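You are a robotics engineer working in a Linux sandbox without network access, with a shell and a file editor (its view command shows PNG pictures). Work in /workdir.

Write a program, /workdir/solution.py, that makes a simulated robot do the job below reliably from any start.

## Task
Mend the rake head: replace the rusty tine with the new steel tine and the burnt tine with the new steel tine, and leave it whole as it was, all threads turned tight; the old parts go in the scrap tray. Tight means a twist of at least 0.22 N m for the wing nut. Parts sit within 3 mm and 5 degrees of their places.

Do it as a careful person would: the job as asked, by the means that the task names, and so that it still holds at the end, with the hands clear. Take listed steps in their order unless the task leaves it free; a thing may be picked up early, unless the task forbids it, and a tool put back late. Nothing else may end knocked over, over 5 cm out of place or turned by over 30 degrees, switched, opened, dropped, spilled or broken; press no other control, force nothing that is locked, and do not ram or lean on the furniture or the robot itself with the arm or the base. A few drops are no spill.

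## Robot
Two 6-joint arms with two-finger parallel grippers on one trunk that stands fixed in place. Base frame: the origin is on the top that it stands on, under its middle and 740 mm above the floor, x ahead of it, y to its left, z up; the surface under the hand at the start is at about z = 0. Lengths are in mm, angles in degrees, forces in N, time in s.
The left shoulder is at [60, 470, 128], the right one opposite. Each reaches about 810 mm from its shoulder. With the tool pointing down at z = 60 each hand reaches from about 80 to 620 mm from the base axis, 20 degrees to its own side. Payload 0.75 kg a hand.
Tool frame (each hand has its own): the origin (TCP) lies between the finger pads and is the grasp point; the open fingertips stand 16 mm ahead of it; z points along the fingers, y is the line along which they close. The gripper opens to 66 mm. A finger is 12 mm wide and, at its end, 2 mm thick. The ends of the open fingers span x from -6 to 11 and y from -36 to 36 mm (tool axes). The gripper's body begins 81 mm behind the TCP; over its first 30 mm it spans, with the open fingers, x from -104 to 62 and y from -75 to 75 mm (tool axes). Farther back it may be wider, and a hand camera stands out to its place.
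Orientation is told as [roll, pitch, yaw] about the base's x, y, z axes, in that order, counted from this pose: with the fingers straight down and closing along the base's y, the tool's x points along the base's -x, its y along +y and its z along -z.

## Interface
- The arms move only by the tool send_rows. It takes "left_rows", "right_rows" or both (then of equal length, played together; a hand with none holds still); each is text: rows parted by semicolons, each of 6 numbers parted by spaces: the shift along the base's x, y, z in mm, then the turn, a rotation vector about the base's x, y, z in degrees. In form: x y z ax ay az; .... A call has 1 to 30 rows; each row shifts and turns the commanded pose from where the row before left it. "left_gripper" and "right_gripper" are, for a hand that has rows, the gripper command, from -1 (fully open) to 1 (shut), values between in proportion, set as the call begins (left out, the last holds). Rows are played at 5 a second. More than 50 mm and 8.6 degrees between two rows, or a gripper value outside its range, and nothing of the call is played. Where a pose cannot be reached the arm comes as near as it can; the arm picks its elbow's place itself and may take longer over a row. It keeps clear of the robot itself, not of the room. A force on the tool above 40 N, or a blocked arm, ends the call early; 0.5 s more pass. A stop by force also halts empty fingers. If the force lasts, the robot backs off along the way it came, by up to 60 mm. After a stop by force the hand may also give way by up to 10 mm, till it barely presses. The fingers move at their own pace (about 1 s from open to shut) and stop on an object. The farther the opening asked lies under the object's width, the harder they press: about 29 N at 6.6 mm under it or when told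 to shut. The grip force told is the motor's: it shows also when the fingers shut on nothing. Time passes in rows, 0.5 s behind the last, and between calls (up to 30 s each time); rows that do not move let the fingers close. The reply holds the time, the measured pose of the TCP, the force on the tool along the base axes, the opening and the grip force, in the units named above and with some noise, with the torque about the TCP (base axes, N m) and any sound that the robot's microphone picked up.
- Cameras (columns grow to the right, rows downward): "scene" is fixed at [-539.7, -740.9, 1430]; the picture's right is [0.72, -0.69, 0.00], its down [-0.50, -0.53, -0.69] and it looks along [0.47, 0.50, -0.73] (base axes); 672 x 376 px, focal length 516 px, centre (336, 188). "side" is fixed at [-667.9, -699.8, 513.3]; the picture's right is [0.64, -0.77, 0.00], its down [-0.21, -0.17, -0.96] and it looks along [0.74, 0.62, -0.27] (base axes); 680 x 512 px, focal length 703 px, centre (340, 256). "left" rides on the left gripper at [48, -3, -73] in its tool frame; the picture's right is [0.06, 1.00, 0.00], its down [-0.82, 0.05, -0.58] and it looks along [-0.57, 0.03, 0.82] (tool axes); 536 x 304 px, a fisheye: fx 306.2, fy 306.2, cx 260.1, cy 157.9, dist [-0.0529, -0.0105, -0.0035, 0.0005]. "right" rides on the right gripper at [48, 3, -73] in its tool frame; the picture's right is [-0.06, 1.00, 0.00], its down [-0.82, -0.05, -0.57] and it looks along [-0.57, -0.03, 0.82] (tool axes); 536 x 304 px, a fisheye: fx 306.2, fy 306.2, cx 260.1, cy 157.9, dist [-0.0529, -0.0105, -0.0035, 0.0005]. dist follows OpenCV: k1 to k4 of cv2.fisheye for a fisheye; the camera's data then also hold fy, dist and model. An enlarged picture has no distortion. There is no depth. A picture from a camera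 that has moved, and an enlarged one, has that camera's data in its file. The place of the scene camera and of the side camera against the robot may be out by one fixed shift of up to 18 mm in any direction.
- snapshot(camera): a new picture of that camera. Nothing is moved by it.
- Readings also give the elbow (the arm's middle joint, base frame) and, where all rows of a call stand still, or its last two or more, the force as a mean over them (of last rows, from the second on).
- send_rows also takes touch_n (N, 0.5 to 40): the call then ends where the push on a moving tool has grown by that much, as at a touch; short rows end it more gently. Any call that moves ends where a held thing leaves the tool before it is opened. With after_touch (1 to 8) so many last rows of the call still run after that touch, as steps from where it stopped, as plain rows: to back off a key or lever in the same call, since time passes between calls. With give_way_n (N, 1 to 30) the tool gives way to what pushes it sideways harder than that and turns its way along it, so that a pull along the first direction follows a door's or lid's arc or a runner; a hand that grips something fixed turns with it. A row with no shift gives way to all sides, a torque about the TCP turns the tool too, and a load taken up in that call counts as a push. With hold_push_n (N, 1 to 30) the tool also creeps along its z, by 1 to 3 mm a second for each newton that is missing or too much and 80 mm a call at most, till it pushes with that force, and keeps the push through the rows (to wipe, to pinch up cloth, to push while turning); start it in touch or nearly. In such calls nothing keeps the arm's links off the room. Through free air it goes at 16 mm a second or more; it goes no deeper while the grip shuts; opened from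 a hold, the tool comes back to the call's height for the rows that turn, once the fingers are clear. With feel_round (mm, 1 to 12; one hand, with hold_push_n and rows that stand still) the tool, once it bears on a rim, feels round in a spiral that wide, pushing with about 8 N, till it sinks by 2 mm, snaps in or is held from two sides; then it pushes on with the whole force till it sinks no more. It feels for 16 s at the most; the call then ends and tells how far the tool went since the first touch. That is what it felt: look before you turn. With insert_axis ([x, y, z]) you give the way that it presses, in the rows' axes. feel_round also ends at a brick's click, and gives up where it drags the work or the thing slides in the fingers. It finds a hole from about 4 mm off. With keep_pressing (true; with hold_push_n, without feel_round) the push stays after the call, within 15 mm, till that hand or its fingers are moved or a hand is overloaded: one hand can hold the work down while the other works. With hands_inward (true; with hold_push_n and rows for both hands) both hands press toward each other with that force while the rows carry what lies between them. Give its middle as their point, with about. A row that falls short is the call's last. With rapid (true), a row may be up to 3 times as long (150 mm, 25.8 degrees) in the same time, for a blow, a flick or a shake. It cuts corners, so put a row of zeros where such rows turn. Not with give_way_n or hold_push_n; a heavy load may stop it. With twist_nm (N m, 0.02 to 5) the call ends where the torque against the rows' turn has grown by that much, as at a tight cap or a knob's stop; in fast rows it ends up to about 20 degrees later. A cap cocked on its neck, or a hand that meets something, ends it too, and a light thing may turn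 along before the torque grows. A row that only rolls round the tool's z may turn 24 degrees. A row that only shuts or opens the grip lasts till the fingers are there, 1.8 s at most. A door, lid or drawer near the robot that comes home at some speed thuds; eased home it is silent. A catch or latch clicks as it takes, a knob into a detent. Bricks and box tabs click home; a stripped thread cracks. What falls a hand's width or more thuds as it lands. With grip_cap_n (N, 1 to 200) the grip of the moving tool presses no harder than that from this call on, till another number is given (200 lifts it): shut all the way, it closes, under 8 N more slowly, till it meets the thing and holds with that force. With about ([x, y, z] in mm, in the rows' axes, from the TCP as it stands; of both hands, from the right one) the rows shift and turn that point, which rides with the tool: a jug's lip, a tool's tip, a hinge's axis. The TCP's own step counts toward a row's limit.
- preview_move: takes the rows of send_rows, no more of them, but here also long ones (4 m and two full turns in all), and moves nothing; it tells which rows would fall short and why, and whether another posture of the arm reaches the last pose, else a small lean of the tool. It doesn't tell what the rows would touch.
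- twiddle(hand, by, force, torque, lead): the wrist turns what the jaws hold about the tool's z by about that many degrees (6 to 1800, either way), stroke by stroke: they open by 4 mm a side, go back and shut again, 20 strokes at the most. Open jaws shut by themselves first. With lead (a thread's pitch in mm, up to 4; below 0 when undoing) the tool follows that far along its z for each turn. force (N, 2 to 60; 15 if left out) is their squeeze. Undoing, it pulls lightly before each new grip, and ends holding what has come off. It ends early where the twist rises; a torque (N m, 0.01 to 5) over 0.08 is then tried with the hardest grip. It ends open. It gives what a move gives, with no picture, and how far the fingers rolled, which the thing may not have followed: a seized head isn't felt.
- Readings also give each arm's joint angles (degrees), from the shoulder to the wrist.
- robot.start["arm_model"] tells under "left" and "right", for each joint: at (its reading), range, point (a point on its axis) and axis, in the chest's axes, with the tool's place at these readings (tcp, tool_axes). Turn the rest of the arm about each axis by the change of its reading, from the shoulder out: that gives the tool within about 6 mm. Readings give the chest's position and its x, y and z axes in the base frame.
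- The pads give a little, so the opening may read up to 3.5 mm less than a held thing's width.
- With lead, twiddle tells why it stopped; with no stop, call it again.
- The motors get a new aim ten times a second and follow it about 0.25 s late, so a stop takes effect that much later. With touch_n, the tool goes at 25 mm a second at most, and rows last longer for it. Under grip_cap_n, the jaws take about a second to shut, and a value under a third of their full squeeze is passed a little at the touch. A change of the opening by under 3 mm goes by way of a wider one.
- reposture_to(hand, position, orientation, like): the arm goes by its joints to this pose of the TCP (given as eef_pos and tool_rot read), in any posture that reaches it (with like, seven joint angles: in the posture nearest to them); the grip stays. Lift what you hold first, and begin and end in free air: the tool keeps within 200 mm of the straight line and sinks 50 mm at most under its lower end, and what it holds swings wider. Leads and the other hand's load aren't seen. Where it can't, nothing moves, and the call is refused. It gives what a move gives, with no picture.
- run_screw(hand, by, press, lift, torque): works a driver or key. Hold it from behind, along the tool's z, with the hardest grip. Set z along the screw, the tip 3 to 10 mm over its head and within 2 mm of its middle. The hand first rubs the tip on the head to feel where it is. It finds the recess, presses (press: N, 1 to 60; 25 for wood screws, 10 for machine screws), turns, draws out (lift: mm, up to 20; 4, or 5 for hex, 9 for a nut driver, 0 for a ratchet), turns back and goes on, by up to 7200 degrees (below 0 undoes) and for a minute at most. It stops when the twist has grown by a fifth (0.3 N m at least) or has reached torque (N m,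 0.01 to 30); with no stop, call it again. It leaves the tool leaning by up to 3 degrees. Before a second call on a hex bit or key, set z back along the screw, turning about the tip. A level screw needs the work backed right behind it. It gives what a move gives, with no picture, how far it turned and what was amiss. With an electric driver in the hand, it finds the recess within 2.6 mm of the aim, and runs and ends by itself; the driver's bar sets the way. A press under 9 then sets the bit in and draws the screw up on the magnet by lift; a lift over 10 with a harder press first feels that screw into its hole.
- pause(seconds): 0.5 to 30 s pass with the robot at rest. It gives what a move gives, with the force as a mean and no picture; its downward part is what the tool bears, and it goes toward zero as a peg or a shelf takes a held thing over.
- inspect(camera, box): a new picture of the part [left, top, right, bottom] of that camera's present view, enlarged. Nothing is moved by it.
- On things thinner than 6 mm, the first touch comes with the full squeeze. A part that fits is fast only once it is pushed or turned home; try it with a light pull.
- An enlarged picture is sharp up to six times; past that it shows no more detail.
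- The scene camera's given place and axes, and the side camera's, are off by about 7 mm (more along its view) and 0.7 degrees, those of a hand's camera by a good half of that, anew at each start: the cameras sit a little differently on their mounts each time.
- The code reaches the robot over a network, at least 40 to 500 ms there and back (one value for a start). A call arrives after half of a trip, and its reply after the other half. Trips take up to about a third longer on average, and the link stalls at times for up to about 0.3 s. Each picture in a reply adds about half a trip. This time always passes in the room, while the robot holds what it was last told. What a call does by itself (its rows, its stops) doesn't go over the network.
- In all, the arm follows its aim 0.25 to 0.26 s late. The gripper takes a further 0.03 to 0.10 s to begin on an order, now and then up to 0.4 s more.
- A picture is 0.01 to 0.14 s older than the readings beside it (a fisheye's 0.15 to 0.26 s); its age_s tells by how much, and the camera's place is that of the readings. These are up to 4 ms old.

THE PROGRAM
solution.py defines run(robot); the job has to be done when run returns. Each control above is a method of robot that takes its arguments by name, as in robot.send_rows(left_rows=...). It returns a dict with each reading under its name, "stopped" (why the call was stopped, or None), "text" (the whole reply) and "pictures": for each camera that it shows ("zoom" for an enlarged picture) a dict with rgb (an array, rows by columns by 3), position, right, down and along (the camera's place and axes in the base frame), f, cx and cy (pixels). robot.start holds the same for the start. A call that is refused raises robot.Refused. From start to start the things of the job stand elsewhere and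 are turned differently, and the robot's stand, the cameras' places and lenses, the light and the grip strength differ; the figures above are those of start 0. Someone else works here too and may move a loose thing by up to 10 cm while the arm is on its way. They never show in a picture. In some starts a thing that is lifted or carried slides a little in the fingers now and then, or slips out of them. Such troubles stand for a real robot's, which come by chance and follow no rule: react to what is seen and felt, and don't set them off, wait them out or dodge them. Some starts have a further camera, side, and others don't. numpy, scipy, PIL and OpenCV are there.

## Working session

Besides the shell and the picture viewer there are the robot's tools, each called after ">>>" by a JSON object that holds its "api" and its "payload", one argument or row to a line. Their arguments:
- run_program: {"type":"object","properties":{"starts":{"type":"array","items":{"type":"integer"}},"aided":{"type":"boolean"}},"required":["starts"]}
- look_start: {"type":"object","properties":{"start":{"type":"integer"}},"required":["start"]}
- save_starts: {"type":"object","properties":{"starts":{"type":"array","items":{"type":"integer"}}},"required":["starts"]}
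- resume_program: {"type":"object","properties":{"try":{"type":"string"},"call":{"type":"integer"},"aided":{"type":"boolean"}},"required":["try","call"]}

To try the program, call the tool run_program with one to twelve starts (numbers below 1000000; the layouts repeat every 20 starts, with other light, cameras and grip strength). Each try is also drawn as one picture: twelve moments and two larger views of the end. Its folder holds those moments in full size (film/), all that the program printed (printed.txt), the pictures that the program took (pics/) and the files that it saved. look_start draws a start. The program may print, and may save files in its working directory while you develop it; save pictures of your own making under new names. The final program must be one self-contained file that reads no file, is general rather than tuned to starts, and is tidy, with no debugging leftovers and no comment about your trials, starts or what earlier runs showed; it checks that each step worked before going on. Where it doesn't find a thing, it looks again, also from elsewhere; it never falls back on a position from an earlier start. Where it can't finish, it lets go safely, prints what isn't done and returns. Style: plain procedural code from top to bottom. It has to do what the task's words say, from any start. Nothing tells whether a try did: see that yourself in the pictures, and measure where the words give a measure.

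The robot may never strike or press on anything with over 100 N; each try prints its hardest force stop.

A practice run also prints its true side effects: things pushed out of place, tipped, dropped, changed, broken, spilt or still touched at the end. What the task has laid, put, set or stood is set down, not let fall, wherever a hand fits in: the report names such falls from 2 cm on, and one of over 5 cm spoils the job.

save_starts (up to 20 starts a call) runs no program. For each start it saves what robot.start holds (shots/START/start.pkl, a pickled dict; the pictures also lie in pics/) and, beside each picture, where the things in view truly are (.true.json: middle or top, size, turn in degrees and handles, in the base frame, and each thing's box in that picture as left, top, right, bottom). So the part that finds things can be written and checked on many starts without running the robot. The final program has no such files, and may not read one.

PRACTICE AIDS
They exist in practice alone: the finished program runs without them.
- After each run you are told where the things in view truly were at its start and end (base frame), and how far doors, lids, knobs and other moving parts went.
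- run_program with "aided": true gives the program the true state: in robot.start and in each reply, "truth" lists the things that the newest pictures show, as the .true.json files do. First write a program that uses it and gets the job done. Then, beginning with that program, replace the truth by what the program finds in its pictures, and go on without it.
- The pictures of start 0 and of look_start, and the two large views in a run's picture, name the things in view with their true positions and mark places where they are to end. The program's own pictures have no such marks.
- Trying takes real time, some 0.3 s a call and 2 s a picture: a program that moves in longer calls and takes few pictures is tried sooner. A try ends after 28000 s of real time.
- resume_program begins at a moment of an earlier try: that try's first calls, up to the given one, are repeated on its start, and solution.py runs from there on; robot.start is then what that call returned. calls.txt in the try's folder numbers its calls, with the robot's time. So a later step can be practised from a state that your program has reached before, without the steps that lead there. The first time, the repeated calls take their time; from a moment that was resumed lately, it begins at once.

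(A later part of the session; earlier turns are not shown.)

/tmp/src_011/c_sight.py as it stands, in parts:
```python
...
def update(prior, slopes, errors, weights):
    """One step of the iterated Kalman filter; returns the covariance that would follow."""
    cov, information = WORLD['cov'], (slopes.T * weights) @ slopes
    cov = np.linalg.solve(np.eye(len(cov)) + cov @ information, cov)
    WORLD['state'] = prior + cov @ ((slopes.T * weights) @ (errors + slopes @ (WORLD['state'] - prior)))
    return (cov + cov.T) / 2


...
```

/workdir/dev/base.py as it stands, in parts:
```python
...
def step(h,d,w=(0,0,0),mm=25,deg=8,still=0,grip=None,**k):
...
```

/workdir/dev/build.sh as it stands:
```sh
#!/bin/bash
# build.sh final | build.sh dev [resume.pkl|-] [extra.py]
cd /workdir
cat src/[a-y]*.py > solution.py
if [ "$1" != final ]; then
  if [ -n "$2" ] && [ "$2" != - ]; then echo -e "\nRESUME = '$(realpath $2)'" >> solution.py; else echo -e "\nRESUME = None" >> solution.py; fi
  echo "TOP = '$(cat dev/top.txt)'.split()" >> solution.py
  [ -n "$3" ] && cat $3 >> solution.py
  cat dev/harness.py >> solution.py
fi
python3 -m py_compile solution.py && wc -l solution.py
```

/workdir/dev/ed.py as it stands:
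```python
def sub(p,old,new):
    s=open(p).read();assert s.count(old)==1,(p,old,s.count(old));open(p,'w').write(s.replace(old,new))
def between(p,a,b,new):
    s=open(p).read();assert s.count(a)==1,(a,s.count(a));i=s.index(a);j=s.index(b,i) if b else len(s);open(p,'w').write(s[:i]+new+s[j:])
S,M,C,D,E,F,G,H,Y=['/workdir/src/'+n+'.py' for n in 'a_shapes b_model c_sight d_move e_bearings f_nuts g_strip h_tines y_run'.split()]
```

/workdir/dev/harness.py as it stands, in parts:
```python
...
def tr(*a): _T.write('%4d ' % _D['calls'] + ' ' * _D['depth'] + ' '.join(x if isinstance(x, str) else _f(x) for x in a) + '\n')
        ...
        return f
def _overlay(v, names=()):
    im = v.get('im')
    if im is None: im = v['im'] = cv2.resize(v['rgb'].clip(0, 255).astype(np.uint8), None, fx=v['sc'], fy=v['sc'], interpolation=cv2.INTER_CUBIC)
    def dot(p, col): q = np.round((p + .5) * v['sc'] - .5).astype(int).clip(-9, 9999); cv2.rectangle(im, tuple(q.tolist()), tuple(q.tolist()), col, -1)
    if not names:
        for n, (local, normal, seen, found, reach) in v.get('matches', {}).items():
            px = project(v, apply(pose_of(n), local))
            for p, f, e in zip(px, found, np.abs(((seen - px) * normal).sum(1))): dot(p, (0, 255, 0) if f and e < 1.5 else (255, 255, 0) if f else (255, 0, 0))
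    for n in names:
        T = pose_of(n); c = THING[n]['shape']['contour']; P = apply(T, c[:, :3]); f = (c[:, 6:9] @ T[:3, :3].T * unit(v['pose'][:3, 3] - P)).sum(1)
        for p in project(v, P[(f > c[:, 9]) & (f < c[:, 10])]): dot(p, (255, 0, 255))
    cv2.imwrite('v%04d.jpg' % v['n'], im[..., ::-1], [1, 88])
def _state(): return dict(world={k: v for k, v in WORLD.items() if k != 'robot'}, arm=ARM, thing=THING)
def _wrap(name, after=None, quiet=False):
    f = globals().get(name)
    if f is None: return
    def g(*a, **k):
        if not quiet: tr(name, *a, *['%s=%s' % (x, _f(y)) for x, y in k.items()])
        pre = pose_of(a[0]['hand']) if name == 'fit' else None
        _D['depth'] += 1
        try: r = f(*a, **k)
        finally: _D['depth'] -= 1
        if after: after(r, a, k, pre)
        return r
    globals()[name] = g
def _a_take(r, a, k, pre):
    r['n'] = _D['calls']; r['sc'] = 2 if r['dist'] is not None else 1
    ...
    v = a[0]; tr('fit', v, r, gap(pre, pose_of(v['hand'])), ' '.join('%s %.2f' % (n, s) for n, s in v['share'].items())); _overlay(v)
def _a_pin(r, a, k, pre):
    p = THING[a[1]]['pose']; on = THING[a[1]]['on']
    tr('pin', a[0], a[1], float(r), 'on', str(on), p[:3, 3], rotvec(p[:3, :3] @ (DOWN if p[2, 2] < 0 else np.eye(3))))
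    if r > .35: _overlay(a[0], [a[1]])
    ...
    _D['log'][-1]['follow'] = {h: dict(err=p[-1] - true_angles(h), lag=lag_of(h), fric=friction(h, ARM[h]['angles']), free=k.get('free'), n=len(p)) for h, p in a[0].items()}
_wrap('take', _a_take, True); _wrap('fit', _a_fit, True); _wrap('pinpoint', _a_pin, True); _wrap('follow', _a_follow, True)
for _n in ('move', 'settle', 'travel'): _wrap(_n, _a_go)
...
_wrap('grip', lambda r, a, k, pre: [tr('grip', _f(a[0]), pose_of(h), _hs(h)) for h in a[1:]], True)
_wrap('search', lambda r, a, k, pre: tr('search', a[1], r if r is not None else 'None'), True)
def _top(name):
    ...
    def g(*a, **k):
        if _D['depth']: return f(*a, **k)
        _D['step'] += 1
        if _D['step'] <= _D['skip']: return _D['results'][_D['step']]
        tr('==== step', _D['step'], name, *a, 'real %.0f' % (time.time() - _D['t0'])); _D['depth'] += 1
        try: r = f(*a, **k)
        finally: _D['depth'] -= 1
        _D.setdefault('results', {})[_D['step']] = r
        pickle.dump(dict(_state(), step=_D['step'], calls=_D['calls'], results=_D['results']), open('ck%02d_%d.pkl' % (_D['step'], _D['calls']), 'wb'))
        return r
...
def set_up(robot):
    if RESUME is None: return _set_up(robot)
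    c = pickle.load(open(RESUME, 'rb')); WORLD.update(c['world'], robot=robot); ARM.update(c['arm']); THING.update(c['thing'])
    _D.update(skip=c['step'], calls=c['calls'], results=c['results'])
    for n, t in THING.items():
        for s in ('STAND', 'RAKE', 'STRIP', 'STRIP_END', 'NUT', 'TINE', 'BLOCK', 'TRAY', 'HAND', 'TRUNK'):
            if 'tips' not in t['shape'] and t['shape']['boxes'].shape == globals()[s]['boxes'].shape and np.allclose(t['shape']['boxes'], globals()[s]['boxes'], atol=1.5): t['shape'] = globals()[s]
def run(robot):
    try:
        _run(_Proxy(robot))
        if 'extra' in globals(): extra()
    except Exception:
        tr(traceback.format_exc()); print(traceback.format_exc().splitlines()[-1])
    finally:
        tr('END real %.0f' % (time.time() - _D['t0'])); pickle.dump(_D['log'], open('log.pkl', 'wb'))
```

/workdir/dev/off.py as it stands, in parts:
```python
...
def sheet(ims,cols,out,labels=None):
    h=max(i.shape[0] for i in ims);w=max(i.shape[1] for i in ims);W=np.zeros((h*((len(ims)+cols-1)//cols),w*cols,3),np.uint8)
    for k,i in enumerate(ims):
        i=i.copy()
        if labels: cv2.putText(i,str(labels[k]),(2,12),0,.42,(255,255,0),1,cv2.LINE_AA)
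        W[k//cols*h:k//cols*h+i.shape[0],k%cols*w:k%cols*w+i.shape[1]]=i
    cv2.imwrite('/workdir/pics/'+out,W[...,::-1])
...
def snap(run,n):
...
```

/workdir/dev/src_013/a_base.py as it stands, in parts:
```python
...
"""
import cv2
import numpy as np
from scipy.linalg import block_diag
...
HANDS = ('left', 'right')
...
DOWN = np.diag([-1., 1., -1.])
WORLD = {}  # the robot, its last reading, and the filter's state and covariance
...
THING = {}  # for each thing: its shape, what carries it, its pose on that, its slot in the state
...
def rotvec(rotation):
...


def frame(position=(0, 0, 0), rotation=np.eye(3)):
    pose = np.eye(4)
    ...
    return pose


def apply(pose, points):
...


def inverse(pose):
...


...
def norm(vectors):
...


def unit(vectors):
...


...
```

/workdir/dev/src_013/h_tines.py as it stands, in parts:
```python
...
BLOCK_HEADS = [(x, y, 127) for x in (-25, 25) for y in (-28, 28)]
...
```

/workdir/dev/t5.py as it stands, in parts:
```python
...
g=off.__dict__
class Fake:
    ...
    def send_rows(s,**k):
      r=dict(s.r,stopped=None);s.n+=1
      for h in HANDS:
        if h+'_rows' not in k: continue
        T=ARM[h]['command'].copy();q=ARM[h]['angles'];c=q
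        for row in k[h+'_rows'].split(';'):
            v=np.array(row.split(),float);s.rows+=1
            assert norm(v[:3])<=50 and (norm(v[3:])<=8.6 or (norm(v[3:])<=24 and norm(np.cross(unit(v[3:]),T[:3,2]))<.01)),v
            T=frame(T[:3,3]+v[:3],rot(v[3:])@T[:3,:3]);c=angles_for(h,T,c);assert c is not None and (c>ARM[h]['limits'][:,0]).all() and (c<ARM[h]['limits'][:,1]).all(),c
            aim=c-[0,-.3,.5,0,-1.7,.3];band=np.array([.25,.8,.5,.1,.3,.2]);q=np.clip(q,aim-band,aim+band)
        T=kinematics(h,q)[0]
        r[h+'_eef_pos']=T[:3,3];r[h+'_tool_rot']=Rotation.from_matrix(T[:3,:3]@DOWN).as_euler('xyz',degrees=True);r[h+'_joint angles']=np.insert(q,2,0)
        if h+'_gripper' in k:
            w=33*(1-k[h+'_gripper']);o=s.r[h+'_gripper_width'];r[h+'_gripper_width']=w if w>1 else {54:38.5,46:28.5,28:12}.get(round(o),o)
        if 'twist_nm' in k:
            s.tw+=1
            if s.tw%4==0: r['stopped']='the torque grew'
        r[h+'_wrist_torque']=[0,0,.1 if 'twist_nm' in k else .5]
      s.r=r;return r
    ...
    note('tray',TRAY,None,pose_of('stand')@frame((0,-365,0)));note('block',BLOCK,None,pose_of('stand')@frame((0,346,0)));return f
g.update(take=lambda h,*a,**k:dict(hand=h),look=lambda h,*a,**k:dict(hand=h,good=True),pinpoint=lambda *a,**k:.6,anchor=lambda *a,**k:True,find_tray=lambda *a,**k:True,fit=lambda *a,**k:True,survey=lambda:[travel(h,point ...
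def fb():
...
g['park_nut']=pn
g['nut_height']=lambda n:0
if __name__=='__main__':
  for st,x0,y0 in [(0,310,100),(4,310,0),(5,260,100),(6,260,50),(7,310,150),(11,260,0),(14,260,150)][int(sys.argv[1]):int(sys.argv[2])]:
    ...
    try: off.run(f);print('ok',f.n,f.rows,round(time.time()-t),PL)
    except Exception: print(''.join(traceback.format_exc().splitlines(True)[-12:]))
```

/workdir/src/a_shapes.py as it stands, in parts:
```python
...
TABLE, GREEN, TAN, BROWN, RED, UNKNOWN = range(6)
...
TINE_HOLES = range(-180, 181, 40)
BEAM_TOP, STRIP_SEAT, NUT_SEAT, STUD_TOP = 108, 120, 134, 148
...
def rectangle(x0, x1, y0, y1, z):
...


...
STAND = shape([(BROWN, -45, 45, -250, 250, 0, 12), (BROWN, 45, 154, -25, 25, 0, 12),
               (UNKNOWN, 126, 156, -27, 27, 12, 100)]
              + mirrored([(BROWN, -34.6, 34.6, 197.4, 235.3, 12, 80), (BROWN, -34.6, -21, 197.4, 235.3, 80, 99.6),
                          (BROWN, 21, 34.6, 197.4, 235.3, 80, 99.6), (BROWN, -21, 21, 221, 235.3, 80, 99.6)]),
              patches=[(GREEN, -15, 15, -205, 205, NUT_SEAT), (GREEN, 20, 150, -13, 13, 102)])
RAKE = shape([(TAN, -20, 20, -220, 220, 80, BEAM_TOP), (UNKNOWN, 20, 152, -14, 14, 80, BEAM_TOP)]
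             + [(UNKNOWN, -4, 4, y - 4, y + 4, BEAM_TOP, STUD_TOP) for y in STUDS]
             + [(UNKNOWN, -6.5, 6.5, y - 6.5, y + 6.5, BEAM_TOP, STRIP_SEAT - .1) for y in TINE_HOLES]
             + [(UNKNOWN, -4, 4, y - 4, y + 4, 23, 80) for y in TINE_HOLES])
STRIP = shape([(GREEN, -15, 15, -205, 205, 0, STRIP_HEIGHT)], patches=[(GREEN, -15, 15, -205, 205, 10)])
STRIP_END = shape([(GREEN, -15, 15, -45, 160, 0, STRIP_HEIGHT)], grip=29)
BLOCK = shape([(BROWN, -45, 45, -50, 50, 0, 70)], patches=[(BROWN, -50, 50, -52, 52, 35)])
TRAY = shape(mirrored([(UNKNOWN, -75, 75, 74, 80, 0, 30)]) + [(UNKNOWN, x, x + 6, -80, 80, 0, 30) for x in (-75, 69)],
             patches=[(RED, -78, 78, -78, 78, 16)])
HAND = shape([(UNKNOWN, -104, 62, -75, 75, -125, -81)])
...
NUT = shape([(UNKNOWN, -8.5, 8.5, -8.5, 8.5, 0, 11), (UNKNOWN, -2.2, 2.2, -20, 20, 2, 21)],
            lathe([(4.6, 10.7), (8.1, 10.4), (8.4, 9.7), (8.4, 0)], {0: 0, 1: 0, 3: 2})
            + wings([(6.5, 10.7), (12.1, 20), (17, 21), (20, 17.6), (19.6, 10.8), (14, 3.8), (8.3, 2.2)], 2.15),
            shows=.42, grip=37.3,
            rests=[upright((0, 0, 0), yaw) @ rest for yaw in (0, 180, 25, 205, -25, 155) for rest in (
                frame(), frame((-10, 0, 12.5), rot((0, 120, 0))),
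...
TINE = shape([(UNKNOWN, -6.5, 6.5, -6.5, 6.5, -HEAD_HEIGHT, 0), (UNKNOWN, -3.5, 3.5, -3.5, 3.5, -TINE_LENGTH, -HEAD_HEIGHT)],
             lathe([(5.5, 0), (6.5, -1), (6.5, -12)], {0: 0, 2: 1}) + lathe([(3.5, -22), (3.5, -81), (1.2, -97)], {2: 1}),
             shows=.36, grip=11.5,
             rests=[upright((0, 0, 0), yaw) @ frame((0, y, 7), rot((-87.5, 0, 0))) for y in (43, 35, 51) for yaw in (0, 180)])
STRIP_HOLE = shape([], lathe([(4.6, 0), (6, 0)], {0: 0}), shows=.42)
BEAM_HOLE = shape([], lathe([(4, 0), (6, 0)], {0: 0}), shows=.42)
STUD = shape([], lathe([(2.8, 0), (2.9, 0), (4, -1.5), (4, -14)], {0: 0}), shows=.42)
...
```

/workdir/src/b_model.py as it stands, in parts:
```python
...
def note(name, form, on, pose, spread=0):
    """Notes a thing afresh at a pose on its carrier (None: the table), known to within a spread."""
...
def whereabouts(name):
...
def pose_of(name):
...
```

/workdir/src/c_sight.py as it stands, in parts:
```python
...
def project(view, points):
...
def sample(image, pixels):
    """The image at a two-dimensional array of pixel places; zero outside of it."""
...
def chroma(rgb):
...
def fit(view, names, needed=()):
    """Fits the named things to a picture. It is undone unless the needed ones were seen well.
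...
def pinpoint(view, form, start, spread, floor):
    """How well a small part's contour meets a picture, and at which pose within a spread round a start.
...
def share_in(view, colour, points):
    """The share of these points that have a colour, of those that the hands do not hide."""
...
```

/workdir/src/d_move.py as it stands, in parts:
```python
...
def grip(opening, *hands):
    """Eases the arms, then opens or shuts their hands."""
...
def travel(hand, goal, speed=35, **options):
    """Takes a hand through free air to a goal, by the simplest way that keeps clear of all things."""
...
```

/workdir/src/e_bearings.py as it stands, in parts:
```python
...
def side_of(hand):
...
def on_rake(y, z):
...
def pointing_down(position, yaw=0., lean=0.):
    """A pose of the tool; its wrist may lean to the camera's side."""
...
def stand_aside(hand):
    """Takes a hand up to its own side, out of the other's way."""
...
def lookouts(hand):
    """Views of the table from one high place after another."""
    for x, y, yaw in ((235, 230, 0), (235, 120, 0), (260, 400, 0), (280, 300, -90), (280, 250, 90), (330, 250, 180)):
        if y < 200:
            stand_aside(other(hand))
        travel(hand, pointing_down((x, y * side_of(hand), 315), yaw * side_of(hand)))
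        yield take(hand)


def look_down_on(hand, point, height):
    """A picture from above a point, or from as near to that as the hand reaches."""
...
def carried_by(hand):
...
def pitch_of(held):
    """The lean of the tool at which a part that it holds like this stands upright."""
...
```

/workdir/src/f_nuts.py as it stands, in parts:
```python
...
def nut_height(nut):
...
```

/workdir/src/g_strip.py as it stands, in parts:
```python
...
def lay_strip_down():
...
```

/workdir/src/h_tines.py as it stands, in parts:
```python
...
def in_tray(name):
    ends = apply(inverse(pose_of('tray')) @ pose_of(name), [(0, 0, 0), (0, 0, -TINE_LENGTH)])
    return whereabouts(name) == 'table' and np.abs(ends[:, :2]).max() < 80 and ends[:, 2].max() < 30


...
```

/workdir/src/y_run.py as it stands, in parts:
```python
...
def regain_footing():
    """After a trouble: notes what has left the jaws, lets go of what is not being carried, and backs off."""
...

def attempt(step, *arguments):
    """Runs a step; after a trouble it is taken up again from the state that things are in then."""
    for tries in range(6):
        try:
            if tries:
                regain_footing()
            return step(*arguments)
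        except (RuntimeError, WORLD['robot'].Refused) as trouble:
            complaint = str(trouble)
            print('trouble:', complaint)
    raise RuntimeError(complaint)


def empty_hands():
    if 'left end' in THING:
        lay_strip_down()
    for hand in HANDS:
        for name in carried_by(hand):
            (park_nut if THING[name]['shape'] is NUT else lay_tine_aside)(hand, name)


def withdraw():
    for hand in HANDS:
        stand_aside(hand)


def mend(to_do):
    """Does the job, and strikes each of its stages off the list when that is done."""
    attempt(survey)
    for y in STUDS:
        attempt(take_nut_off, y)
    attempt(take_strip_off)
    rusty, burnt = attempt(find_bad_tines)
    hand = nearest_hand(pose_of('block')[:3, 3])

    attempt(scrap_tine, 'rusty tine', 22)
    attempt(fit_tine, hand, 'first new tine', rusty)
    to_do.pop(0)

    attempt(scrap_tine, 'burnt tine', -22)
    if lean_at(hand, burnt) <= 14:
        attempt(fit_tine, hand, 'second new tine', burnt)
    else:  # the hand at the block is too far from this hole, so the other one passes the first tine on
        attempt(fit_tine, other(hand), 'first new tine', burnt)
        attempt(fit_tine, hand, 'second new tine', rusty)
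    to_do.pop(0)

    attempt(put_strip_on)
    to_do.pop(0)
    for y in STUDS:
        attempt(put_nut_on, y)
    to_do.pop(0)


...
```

```bash
cd /workdir/dev; cat > e8.py <<'EOF'
from ed import *
between(Y,'def attempt(','def mend(','''def attempt(step, *arguments):
    """Runs a step; after a trouble it is taken up again from the state that things are in then."""
    for tries in range(6):
        try:
            if tries:
                regain_footing()
            return step(*arguments)
        except Exception as trouble:
            complaint = str(trouble)
            print('trouble:', complaint)
    raise RuntimeError(complaint)


def empty_hands():
    regain_footing()
    if 'left end' in THING:
        lay_strip_down()
    for hand in HANDS:
        for name in carried_by(hand):
            (park_nut if THING[name]['shape'] is NUT else lay_tine_aside)(hand, name)


def withdraw():
    grip(66, *HANDS)
    for hand in HANDS:
        stand_aside(hand)


''')
between(Y,'def run(',None,'''def run(robot):
    to_do = ['replacing the rusty tine', 'replacing the burnt tine', 'putting the keeper strip back', 'tightening the wing nuts']
    set_up(robot)
    with suppress(RuntimeError):
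        mend(to_do)
    with suppress(RuntimeError):
        attempt(empty_hands)
    with suppress(RuntimeError):
        attempt(withdraw)
    print('Not done: %s.' % ', '.join(to_do) if to_do else 'The rake head is mended.')
''')
sub('/workdir/src/a_base.py','import cv2\n','from contextlib import suppress\n\nimport cv2\n')
sub(H,"return whereabouts(name) == 'table' and np.abs","return whereabouts(name) in ('table', 'tray') and np.abs")
sub(E,"travel(hand, pointing_down((x, y * side_of(hand), 315), yaw * side_of(hand)))","travel(hand, pointing_down((x, y * side_of(hand), 315), yaw * side_of(hand)))")
EOF
python3 e8.py; echo attempt > top.txt
python3 - <<'EOF'
s=open('harness.py').read()
a=s.index('def _overlay'); b=s.index('def _state')
s=s[:a]+'''def _overlay(v, form=None, T=None, col=(255, 0, 255)):
    im = v.get('im')
    if im is None: im = v['im'] = cv2.resize(v['rgb'].clip(0, 255).astype(np.uint8), None, fx=v['sc'], fy=v['sc'], interpolation=cv2.INTER_CUBIC)
    def dot(p, col): q = np.round((p + .5) * v['sc'] - .5).astype(int).clip(-9, 9999); cv2.rectangle(im, tuple(q.tolist()), tuple(q.tolist()), col, -1)
    if form is None:
        for n, (local, normal, seen, found, reach) in v.get('matches', {}).items():
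            px = project(v, apply(pose_of(n), local))
            for p, f, e in zip(px, found, np.abs(((seen - px) * normal).sum(1))): dot(p, (0, 255, 0) if f and e < 1.5 else (255, 255, 0) if f else (255, 0, 0))
    else:
        c = form['contour']; P = apply(T, c[:, :3]); f = (c[:, 6:9] @ T[:3, :3].T * unit(v['pose'][:3, 3] - P)).sum(1)
        for p in project(v, P[(f > c[:, 9]) & (f < c[:, 10])]): dot(p, col)
    cv2.imwrite('v%04d.jpg' % v['n'], im[..., ::-1], [1, 88])
_SH = ('STAND', 'RAKE', 'STRIP', 'STRIP_END', 'NUT', 'TINE', 'BLOCK', 'TRAY', 'HAND', 'TRUNK', 'STUD', 'STRIP_HOLE', 'BEAM_HOLE')
for _n in _SH: globals()[_n]['label'] = _n
'''+s[b:]
a=s.index('def _a_pin'); b=s.index('def _hs')
s=s[:a]+'''def _a_pin(r, a, k, pre): _D.setdefault('pins', []).append((float(r[0]), r[1], a[2]))
def _a_spot(r, a, k, pre):
    pins = _D.pop('pins', []); best = max(pins, key=lambda p: p[0])
    tr('spot', a[0], a[1]['label'], 'FOUND' if r is not None else 'NONE', '%.2f of %d' % (best[0], len(pins)), best[1], 'shift', (inverse(best[2]) @ best[1])[:3, 3], rotvec((inverse(best[2]) @ best[1])[:3, :3]))
    _overlay(a[0], a[1], best[1], (255, 0, 255) if r is not None else (0, 0, 255))
def _a_see(r, a, k, pre):
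    p = THING[a[1]]['pose']
    if r and THING[a[1]]['on'] in HANDS: tr('  held', p[:3, 3], rotvec(p[:3, :3] @ DOWN), 'pitch %.1f' % pitch_of(p))
def print(*a):
    import builtins, sys
    tr('PRINT', ' '.join(map(str, a))); builtins.print(_D['calls'], *a)
    e = sys.exc_info()[1]
    if e is not None and not isinstance(e, RuntimeError): tr(traceback.format_exc())
    elif e is not None: tr('   in', ' > '.join('%s:%d' % (f.name, f.lineno) for f in traceback.extract_tb(e.__traceback__) if f.name != 'g'))
'''+s[b:]
s=s.replace("_wrap('pinpoint', _a_pin, True);","_wrap('pinpoint', _a_pin, True); _wrap('spot', _a_spot, True); _wrap('see', _a_see, True); _wrap('share_in', lambda r, a, k, pre: tr('share_in', a[0], a[1], float(r)), True);")
s=s.replace("_wrap('search',","""_wrap('head_colours', lambda r, a, k, pre: tr('colours', ' '.join('%d:%.0f/%.2f' % (y, c.mean(), chroma(c) @ (1, -1)) for y, c in r.items())), True)
for _n in 'regain_footing find_again unscrew lift_nut park_nut pick_up_nut slip_nut_over run_down tighten pick_up_strip lay_strip_down draw_tine pick_up_tine lay_tine_down insert_tine see_tray'.split(): _wrap(_n)
_wrap('stroke', lambda r, a, k, pre: tr('  nut height %.2f' % nut_height(a[1])), True)
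_wrap('search',""")
s=s.replace("tr('==== step', _D['step'], name, *a,","tr('==== step', _D['step'], a[0].__name__, *a[1:], 'clock %.0f' % WORLD['reading']['clock'],")
a=s.index("        for s in ('STAND'"); b=s.index('def run(robot)')
s=s[:a]+"        if 'label' in t['shape']: t['shape'] = globals()[t['shape']['label']]\n"+s[b:]
s=s.replace("    globals()[name] = g\ndef _a_take","    g.__name__ = name; globals()[name] = g\ndef _a_take")
open('harness.py','w').write(s)

s=open('t5.py').read()
s=s.replace("r[h+'_gripper_width']=w if w>1 else {54:38.5,46:28.5,28:12}.get(round(o),o)","r[h+'_gripper_width']=w if w>1 else {54:37.5,46:28.5,28:12}.get(round(o),o);r[h+'_grasp_force']=0 if w>1 else 29")
a=s.index('g.update(');b=s.index("PL=[]")
s=s[:a]+'''def fake_view(h,*a,**k): return dict(hand=h,good=True,share={'block':1},pose=pose_of(h+' camera'))
g.update(take=fake_view,look=fake_view,pinpoint=lambda v,f,start,*a,**k:(.6,start),anchor=lambda *a,**k:True,find_tray=lambda *a,**k:True,fit=lambda *a,**k:True,share_in=lambda *a:1.,survey=lambda:[travel(h,pointing_down((190,220*side_of(h),315))) for h in HANDS],set_up=lambda r:None)
def hc():
    for h in HANDS: look_down_on(h,on_rake(100*side_of(h),0),250)
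    return {y:np.array({-20:[150,80,40],-100:[30,30,30]}.get(y,[120,120,120]),float) for y in TINE_HOLES}
g['head_colours']=hc
_sht=see_held_tine
def sht(view,name,floor=-1):
    pass
_ltd=lay_tine_down
def pr(*a):
    print(*a); e=sys.exc_info()[1]
    if e is not None:
        import builtins; builtins.print(''.join(traceback.format_exc().splitlines(True)[-14:])); raise SystemExit
import builtins
print=builtins.print
g['print']=pr
'''+s[b:]
s=s.replace("g['nut_height']=lambda n:0\n","""_rd=run_down
def rd(h,n):
    r=_rd(h,n);note(n,NUT,'rake',frame((0,n[1],NUT_SEAT)));return r
g['run_down']=rd
""")
s=s.replace("except Exception: print(''.join(traceback.format_exc().splitlines(True)[-12:]))","except SystemExit: pass")
open('t5.py','w').write(s)
EOF
./build.sh dev; (timeout 560 python3 t5.py 0 2 > /tmp/a.txt 2>&1 & timeout 560 python3 t5.py 5 7 > /tmp/b.txt 2>&1; wait); cat /tmp/a.txt /tmp/b.txt
```

```text
2134 solution.py
310 100
The rake head is mended.
ok 310 2464 12 [[105.0, -145.0], [105.0, 155.0], [120.0, 245.0]]
310 0
The rake head is mended.
ok 326 2540 12 [[120.0, -235.0], [105.0, 155.0], [120.0, 245.0]]
260 0
The rake head is mended.
ok 326 2552 15 [[60.0, -160.0], [60.0, 170.0], [75.0, 245.0]]
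260 150
The rake head is mended.
ok 310 2491 13 [[60.0, -160.0], [60.0, 170.0], [75.0, 245.0]]
```

```bash
cd /workdir/dev; (timeout 560 python3 t5.py 2 5 > /tmp/a.txt 2>&1 &) ; grep -n "step\|pin " ../runs/013_start31/trace.txt | awk '$3>0' | grep -n "step" ; ls ../runs/013_start31 | head -20; grep -n "^ *\(2[0-9][0-9]\|3[0-9][0-9]\) " ../runs/013_start31/trace.txt | grep "fit\|pin\|step" | cut -c1-170 | head -80; sleep 30; cat /tmp/a.txt
```

```text
1:1:   0 ==== step 1 survey real 0
2:18:   4 ==== step 2 take_nut_off -160 real 23
13:99:  64 ==== step 3 take_nut_off 0 real 274
24:180: 132 ==== step 4 take_nut_off 160 real 614
36:264: 198 ==== step 5 take_strip_off real 973
47:314: 225 ==== step 6 find_bad_tines real 1082
48:325: 231 ==== step 7 scrap_tine -20 -22 real 1110
57:368: 253 ==== step 8 fit_new_tine -20 None real 1251
66:414: 283 ==== step 9 scrap_tine -100 22 real 1387
75:459: 315 ==== step 10 fit_new_tine -100 -20 real 1567
calls.txt
ck01_4.pkl
ck02_64.pkl
ck03_132.pkl
ck04_198.pkl
ck05_225.pkl
ck06_231.pkl
ck07_253.pkl
ck08_283.pkl
ck09_315.pkl
film
film.png
log.pkl
pics
printed.txt
s0002.pkl
s0004.pkl
s0007.pkl
s0010.pkl
s0014.pkl
267: 200  fit view200 True [-0.06 -0.28 -1.83 -0.05 -0.43 -0.15] stand 0.81 rake 0.82 strip 0.91 left fingers 0.94
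268: 200  pin view200 mark 0.51 on rake [ -2.1  158.94 148.  ] [0. 0. 0.]
271: 202  fit view202 True [-1.06 -0.44 -0.75 -0.06  0.18 -0.11] stand 0.93 rake 0.12 strip 1.00 right fingers 1.00
272: 202  pin view202 mark 0.62 on rake [  -2.05 -160.12  148.  ] [0. 0. 0.]
279: 208  fit view208 True [ 0.1  -0.36 -0.46 -0.05 -0.13  0.14] stand 0.83 rake 0.42 strip 0.86 left fingers 0.97
280: 208  pin view208 mark 0.62 on rake [ -0.72 159.42 148.  ] [0. 0. 0.]
281: 209  fit view209 True [-0.46 -0.12  0.17  0.04 -0.   -0.04] stand 0.95 rake 0.00 strip 0.95 right fingers 0.97
282: 209  pin view209 mark 0.62 on rake [  -0.66 -160.1   148.  ] [0. 0. 0.]
291: 215  fit view215 True [ 0.13  0.07 -0.07  0.02 -0.03 -0.04] stand 0.95 left end 0.96
292: 215  pin view215 mark 0.65 on left end [ 0.27 -0.21 14.  ] [0. 0. 0.]
293: 216  fit view216 True [ 0.4  -0.16 -0.1  -0.05 -0.05 -0.03] stand 1.00 right end 0.98
294: 216  pin view216 mark 0.64 on right end [-0.19 -0.92 14.  ] [0. 0. 0.]
298: 218  fit view218 True [-0.12  0.24 -0.32  0.1   0.02 -0.07] stand 0.58 left end 1.00
299: 218  pin view218 mark 0.79 on left end [-0.03 -0.05 14.  ] [0. 0. 0.]
300: 219  fit view219 True [-0.    0.   -0.14 -0.03  0.02  0.01] stand 0.95 right end 1.00
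301: 219  pin view219 mark 0.75 on right end [ 0.06 -0.04 14.  ] [0. 0. 0.]
310: 224  fit view224 True [ 0.87  0.17 -1.69  0.02 -0.2  -0.08] stand 1.00 strip 0.92 left fingers 1.00
311: 224  pin view224 mark 0.83 on strip [ -0.11 158.38  14.  ] [0. 0. 0.]
312: 225  fit view225 True [ 0.58 -0.09 -0.76 -0.02 -0.14 -0.04] stand 1.00 strip 1.00 right fingers 0.97
313: 225  pin view225 mark 0.84 on strip [   0.03 -160.13   14.  ] [0. 0. 0.]
314: 225 ==== step 6 find_bad_tines real 1082
319: 228  fit view228 True [ 0.71  0.95 -1.09  0.01  0.1  -0.32] stand 0.73 rake 0.93 block 0.68 left fingers 0.95
324: 231  fit view231 True [ 1.19  0.79 -1.19  0.28  0.28  0.07] stand 0.93 rake 0.92 block 0.92 right fingers 0.93
325: 231 ==== step 7 scrap_tine -20 -22 real 1110
328: 233  fit view233 True [ 0.19 -1.35  0.96 -0.11  0.16  0.02] stand 0.91 rake 0.77 strip 0.42 right fingers 0.99
331: 235  fit view235 True [ 0.51 -0.01  0.42  0.06 -0.    0.03] stand 0.93 rake 0.71 strip 0.45 right fingers 0.94
332: 235  pin view235 old tine 0.50 on rake [  0.19 -21.17 120.  ] [0. 0. 0.]
340: 240  fit view240 True [-0.31  0.46  0.08  0.08 -0.03 -0.02] stand 0.95 rake 0.89 block 1.00 strip 0.34
345: 243  fit view243 True [-0.89  0.48  0.01  0.38 -0.06 -0.16] stand 0.88 rake 0.95 strip 1.00
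349: 245  fit view245 True [-0.54 -0.04 -0.31  0.06  0.04  0.08] stand 0.91 rake 0.89 strip 1.00
350: 245  pin view245 old tine 0.58 on right [ 2.25 -0.32  5.97] [ 0.18 -0.48 -0.01]
351: 245  pin view245 old tine 0.58 on right [ 2.42 -0.29  5.7 ] [ 0.2  -0.63 -0.  ]
352: 245  pin view245 old tine 0.57 on right [ 2.56 -0.27  5.49] [ 0.21 -0.78  0.01]
353: 245  pin view245 old tine 0.52 on right [ 4.12 -0.11  3.6 ] [ 1.25 -9.44  0.18]
354: 245  pin view245 old tine 0.35 on right [3.99 0.5  4.47] [  0.32 -24.04   0.07]
355: 245  pin view245 old tine 0.28 on right [ 2.95 -0.18  6.33] [  0.58 -29.74   0.17]
356: 245  pin view245 old tine 0.37 on right [ 7.29 -0.09  6.64] [ -2.83 -42.91  -1.03]
363: 249  fit view249 False [0. 0. 0. 0. 0. 0.] 
367: 253  fit view253 True [-0.19  0.32  0.53  0.14 -0.08 -0.03] stand 0.62 right fingers 0.72
368: 253 ==== step 8 fit_new_tine -20 None real 1251
373: 256  fit view256 True [ 1.24 -0.31  1.5  -0.2  -0.54  0.08] stand 0.88 rake 0.80 block 0.94 left fingers 0.99
374: 256  pin view256 new tine 0.49 on block [-23.16 -26.97 127.  ] [0. 0. 0.]
375: 256  pin view256 new tine 0.55 on block [-23.53  29.03 127.  ] [0. 0. 0.]
376: 256  pin view256 new tine 0.24 on block [ 21.45 -27.78 127.  ] [0. 0. 0.]
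377: 256  pin view256 new tine 0.19 on block [ 21.83  25.86 127.  ] [0. 0. 0.]
380: 258  fit view258 True [ 0.92  0.16  0.45  0.07 -0.21 -0.08] stand 0.79 rake 0.64 block 1.00 left fingers 1.00
383: 260  fit view260 True [ 0.15  0.26  0.16 -0.01 -0.23 -0.02] stand 0.76 rake 0.67 block 0.89 left fingers 1.00
384: 260  pin view260 new tine 0.41 on block [-23.64  29.63 127.  ] [ 0.  0. -0.]
394: 266  fit view266 True [-0.53 -0.76 -1.81  0.05  0.28 -0.03] stand 0.50 rake 0.81 strip 0.93
397: 268  fit view268 True [ 0.53  0.06 -0.39  0.    0.02  0.04] stand 0.72 rake 0.76 strip 0.47
398: 269  pin view269 new tine 0.54 on left [2.62 0.36 6.47] [-0.04  3.16  0.  ]
399: 269  pin view269 mark 0.41 on rake [  0.36 -19.78 108.  ] [0. 0. 0.]
402: 275  fit view275 True [ 0.29  0.11 -0.34  0.01  0.07  0.06] stand 0.74 rake 0.68 strip 0.45
405: 277  fit view277 True [ 0.03  0.07 -0.11 -0.03  0.13  0.05] stand 0.75 rake 0.66 strip 0.50
408: 279  fit view279 True [-0.14 -0.11  0.12  0.   -0.07 -0.24] stand 1.00 rake 0.50 strip 0.46
412: 283  fit view283 True [-0.11  0.53 -0.74  0.19  0.17  0.24] stand 0.53 rake 0.55 strip 0.53 left fingers 0.96
413: 283  pin view283 new tine 0.64 on rake [ -0.39 -18.14 122.33] [0. 0. 0.]
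414: 283 ==== step 9 scrap_tine -100 22 real 1387
419: 286  fit view286 True [ 0.11 -1.22 -0.02 -0.15  0.15 -0.03] stand 0.84 rake 0.80 strip 0.36 right fingers 0.96
422: 293  fit view293 True [ 0.19 -0.04  0.57  0.03 -0.07  0.06] stand 1.00 rake 0.89 strip 0.30 right fingers 0.99
423: 293  pin view293 old tine 0.61 on rake [   0.03 -101.51  120.  ] [0. 0. 0.]
431: 302  fit view302 True [-0.07  0.17 -0.88 -0.08  0.06 -0.1 ] stand 0.81 rake 0.80 strip 0.42
436: 305  fit view305 True [-0.22  0.76 -0.1   0.27 -0.14 -0.08] stand 0.88 rake 0.96
440: 307  fit view307 True [-0.42 -0.13 -0.03 -0.06  0.16 -0.05] stand 0.93 strip 1.00
441: 307  pin view307 old tine 0.61 on right [ 0.76 -0.33  7.35] [ 0.36  0.95 -0.03]
442: 307  pin view307 old tine 0.58 on right [ 3.32 -0.34  5.88] [ 0.2  -0.72 -0.  ]
443: 307  pin view307 old tine 0.58 on right [ 3.74 -0.25  5.23] [ 0.26 -0.95  0.02]
444: 307  pin view307 old tine 0.56 on right [ 4.63 -0.32  3.53] [ 0.47 -7.68  0.07]
445: 307  pin view307 old tine 0.45 on right [ 4.61 -0.31  4.16] [  0.2  -21.1    0.04]
446: 307  pin view307 old tine 0.40 on right [4.43 0.91 5.14] [  0.99 -23.7    0.28]
447: 307  pin view307 old tine 0.45 on right [4.3  1.37 5.8 ] [ -2.15 -41.58  -0.78]
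454: 311  fit view311 True [-0.09  0.28  0.14  0.08  0.   -0.16] stand 0.46
458: 315  fit view315 True [-0.01  0.58  0.05  0.12 -0.01 -0.04] stand 0.98 right fingers 0.54
459: 315 ==== step 10 fit_new_tine -100 -20 real 1567
462: 317  fit view317 True [ 0.2  -0.7  -0.34 -0.15  0.09  0.09] stand 0.91 rake 0.81 strip 0.36 right fingers 0.94
465: 322  fit view322 True [ 0.09 -0.24  0.16  0.01  0.05 -0.02] stand 0.99 rake 0.80 block 1.00 strip 0.43 right fingers 0.89
466: 322  pin view322 new tine 0.55 on rake [  0.01 -21.13 120.  ] [0. 0. 0.]
474: 328  fit view328 True [-0.22  0.39 -0.11  0.06 -0.01  0.01] stand 0.95 rake 0.88 block 1.00 strip 0.28
479: 331  fit view331 True [ 0.16 -1.18 -0.32 -0.07  0.05  0.01] stand 0.92 rake 0.88 block 1.00 strip 0.62
482: 333  fit view333 True [ 0.19 -0.08  0.04  0.06  0.06 -0.03] stand 0.84 rake 0.83 strip 0.46
260 100
The rake head is mended.
ok 310 2468 9 [[60.0, -160.0], [60.0, 170.0], [75.0, 245.0]]
260 50
The rake head is mended.
ok 310 2454 10 [[60.0, -160.0], [60.0, 170.0], [75.0, 245.0]]
310 150
The rake head is mended.
ok 310 2496 9 [[105.0, -145.0], [105.0, 155.0], [120.0, 245.0]]
```

```bash
cd /workdir/dev; cat > t17.py <<'EOF'
from off import *
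def old(run,n):
    v=snap(run,n)
    for k,t in list(THING.items()):
        s={'stand':STAND,'rake':RAKE,'strip':STRIP,'block':BLOCK,'tray':TRAY,'left end':STRIP_END,'right end':STRIP_END,'old tine':TINE,'new tine':TINE,'left body':HAND,'right body':HAND}.get(k, NUT if isinstance(k,tuple) else None)
        if s: t['shape']=s
        if k=='mark': del THING[k]
    return v
import re
def views(run,step):
    L=open(f'../runs/{run}/trace.txt').read().split('==== step')
    return [[int(x) for x in re.findall(r'fit view(\d+)',l)] for l in L if step in l.split('\n')[0]]
if __name__=='__main__':
  for run in ['013_start20','013_start24','013_start27','013_start31']:
    print(run)
    for ns in views(run,'find_bad_tines'):
        best={y:(0,None) for y in TINE_HOLES};disc=np.array([[(x,y,0) for x in range(-3,4)] for y in range(-3,4)])
        for n in ns:
            view=old(run,n);fit(view,['stand','rake',view['hand']+' fingers'])
            print(' strip_on_rake (no)',round(share_in(view,GREEN,apply(pose_of('rake'),[(x,y,NUT_SEAT) for x in (-9,9) for y in range(-195,196,5)])),2))
            for y in TINE_HOLES:
                px=project(view,on_rake(y,STRIP_SEAT)+disc);st=unit(view['pose'][:3,3]-on_rake(y,STRIP_SEAT))[2]
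                if (px>0).all() and (px<view['size']-1).all() and st>best[y][0]: best[y]=st,np.median(sample(view['rgb'],px),(0,1))
        print(' ',' '.join('%d:%.0f/%.2f'%(y,c.mean(),chroma(c)@(1,-1)) for y,(s,c) in best.items() if c is not None))
    for ns in views(run,'take_strip_off'):
        for n in ns[:4]:
            view=old(run,n);fit(view,['stand','rake','strip',view['hand']+' fingers'])
            P=apply(pose_of('rake'),[(x,y,NUT_SEAT) for x in (-9,9) for y in range(-195,196,5)])
            print(' on rake',n,round(share_in(view,GREEN,P[norm(P-view['pose'][:3,3]).argsort()[:50]]),2),round(pinpoint(view,STUD,pose_of('rake')@frame((0,160*side_of(view['hand']),148)),[2.5,2.5,0,0,0,0],NUT_SEAT)[0],2))
        for n in ns[4:8]:
            view=old(run,n);h=view['hand']
            if h+' end' not in THING: continue
            g=fit(view,['stand','rake',h+' end'],[h+' end']);print(' held',n,g,view['share'],round(pinpoint(view,STRIP_HOLE,pose_of(h+' end')@frame((0,0,14)),[2.5,2.5,0,0,0,0],-1)[0],2))
    for ns in views(run,'scrap_tine'):
        for n in ns[2:]:
            view=old(run,n)
            sq=[(x,y,16) for x in range(-66,67,6) for y in range(-66,67,6) if max(abs(x),abs(y))>55]
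            print(' tray',n,pose_of(view['hand'])[:3,3],round(share_in(view,RED,apply(pose_of('tray'),sq)),2))
EOF
python3 t17.py
```

```text
013_start20
013_start24
013_start27
 on rake 215 1.0 0.68
 on rake 217 1.0 0.6
 on rake 220 1.0 0.73
 on rake 221 1.0 0.59
013_start31
 strip_on_rake (no) 0.0
 strip_on_rake (no) 0.0
  -180:195/0.01 -140:202/0.01 -100:61/0.02 -60:170/0.01 -20:126/0.88 20:167/0.07 60:172/0.07 100:162/0.08 140:164/0.07 180:167/0.08
 on rake 200 1.0 0.52
 on rake 202 1.0 0.62
 on rake 208 1.0 0.62
 on rake 209 1.0 0.62
 held 215 True {'stand': np.float64(0.9594594594594594), 'left end': np.float64(0.9583333333333334)} 0.65
 held 216 True {'stand': np.float64(1.0), 'right end': np.float64(0.98)} 0.64
 held 218 True {'stand': np.float64(0.5789473684210527), 'left end': np.float64(1.0)} 0.79
 held 219 True {'stand': np.float64(0.9473684210526315), 'right end': np.float64(1.0)} 0.75
 tray 240 [260.37 -12.49 221.22] 0.0
 tray 243 [ 223.31 -359.19  275.79] 1.0
 tray 245 [ 208.06 -387.84  164.99] 0.99
 tray 249 [ 297.17 -385.99   19.59] 0.86
 tray 253 [ 297.57 -386.7   105.57] 1.0
 tray 302 [259.59 -93.36 219.11] 0.0
 tray 305 [ 230.46 -365.55  274.82] 1.0
 tray 307 [ 209.79 -332.53  163.14] 0.94
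 tray 311 [ 299.97 -333.44   19.31] 1.0
 tray 315 [ 301.83 -332.92  106.77] 1.0
```

```bash
cd /workdir/dev; cat > t18.py <<'EOF'
from t17 import *
run='013_start31';ims=[]
def draw(v,form,T,sc):
    im=cv2.resize(v['rgb'].clip(0,255).astype(np.uint8),None,fx=sc,fy=sc,interpolation=cv2.INTER_CUBIC)
    c=form['contour'];P=apply(T,c[:,:3]);f=(c[:,6:9]@T[:3,:3].T*unit(v['pose'][:3,3]-P)).sum(1)
    px=project(v,P[(f>c[:,9])&(f<c[:,10])])
    for p in px:
        q=np.round((p+.5)*sc-.5).astype(int);cv2.rectangle(im,tuple(q.tolist()),tuple((q).tolist()),(255,0,255),-1)
    m=((px.mean(0)+.5)*sc).astype(int);x0=max(0,m[0]-150);y0=max(0,m[1]-150)
    return im[y0:y0+300,x0:x0+300]
for n,y in ((269,-20),(334,-100)):
    v=old(run,n);s,T=pinpoint(v,BEAM_HOLE,pose_of('rake')@frame((0,y,108)),[2.5,2.5,0,0,0,0],-1);print(n,s,(inverse(pose_of('rake'))@T)[:3,3]);ims.append(draw(v,BEAM_HOLE,T,1))
for n in (256,258,260,351,353,355):
  try:
    v=old(run,n);fit(v,['stand','rake','block',v['hand']+' fingers'])
  except Exception as e: print(n,e);continue
  for hd in BLOCK_HEADS:
    s,T=pinpoint(v,TINE,pose_of('block')@frame(hd),[2.5,2.5,0,2.5,2.5,0],BLOCK_TOP);L=inverse(pose_of('block'))@T;print(n,hd,round(s,2),L[:3,3],rotvec(L[:3,:3]))
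    if s>.33: ims.append(draw(v,TINE,T,2))
sheet(ims,5,'a.png')
EOF
python3 t18.py
```

```text
269 0.8356014020370853 [  0.29 -19.65 108.  ]
334 0.7779778342084056 [  -0.09 -101.25  108.  ]
256 (-25, -28, 127) 0.52 [-23.14 -26.88 127.  ] [-0.91  3.8   0.  ]
256 (-25, 28, 127) 0.55 [-23.7   28.95 127.  ] [ 0.89 -0.86  0.  ]
256 (25, -28, 127) 0.24 [ 21.68 -28.3  127.  ] [1.07 0.43 0.  ]
256 (25, 28, 127) 0.19 [ 22.    25.25 127.  ] [1.14 0.56 0.  ]
258 (-25, -28, 127) 0.62 [-23.4  -25.61 127.  ] [-4.17  0.5   0.  ]
258 (-25, 28, 127) 0.48 [-23.71  29.92 127.  ] [ 0.69  0.63 -0.  ]
258 (25, -28, 127) 0.39 [ 24.12 -36.3  127.  ] [-0.4 -0.2  0. ]
258 (25, 28, 127) 0.15 [ 23.35  28.09 127.  ] [ 2.72  1.52 -0.  ]
260 (-25, -28, 127) 0.61 [-23.57 -25.57 127.  ] [-5.62  0.19  0.  ]
260 (-25, 28, 127) 0.44 [-23.21  29.16 127.  ] [1.8  3.79 0.  ]
260 (25, -28, 127) 0.37 [ 21.87 -29.58 127.  ] [2.23 1.68 0.  ]
260 (25, 28, 127) 0.23 [ 19.72  31.84 127.  ] [-0.9  -2.06  0.  ]
351 (-25, -28, 127) 0.53 [-21.63 -32.11 127.  ] [-0.01  0.4  -0.  ]
351 (-25, 28, 127) 0.35 [-31.94  20.58 127.  ] [ 6.23 -5.84 -0.  ]
351 (25, -28, 127) 0.48 [ 17.09 -25.12 127.  ] [ 1.99 -8.81  0.  ]
351 (25, 28, 127) 0.17 [ 21.9   33.03 127.  ] [0.22 3.05 0.  ]
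353 (-25, -28, 127) 0.43 [-21.84 -31.98 127.  ] [-1.99  1.96  0.  ]
353 (-25, 28, 127) 0.0 [-25.  28. 127.] [0. 0. 0.]
353 (25, -28, 127) 0.16 [ 24.22 -27.11 127.  ] [ 0.73  2.24 -0.  ]
353 (25, 28, 127) 0.0 [ 25.  28. 127.] [0. 0. 0.]
355 (-25, -28, 127) 0.35 [-22.16 -32.31 127.  ] [ 3.37 -1.81  0.  ]
355 (-25, 28, 127) 0.0 [-25.  28. 127.] [0. 0. 0.]
355 (25, -28, 127) 0.17 [ 21.4 -29.7 127. ] [ 4.37 -0.57  0.  ]
355 (25, 28, 127) 0.0 [ 25.  28. 127.] [0. 0. 0.]
```

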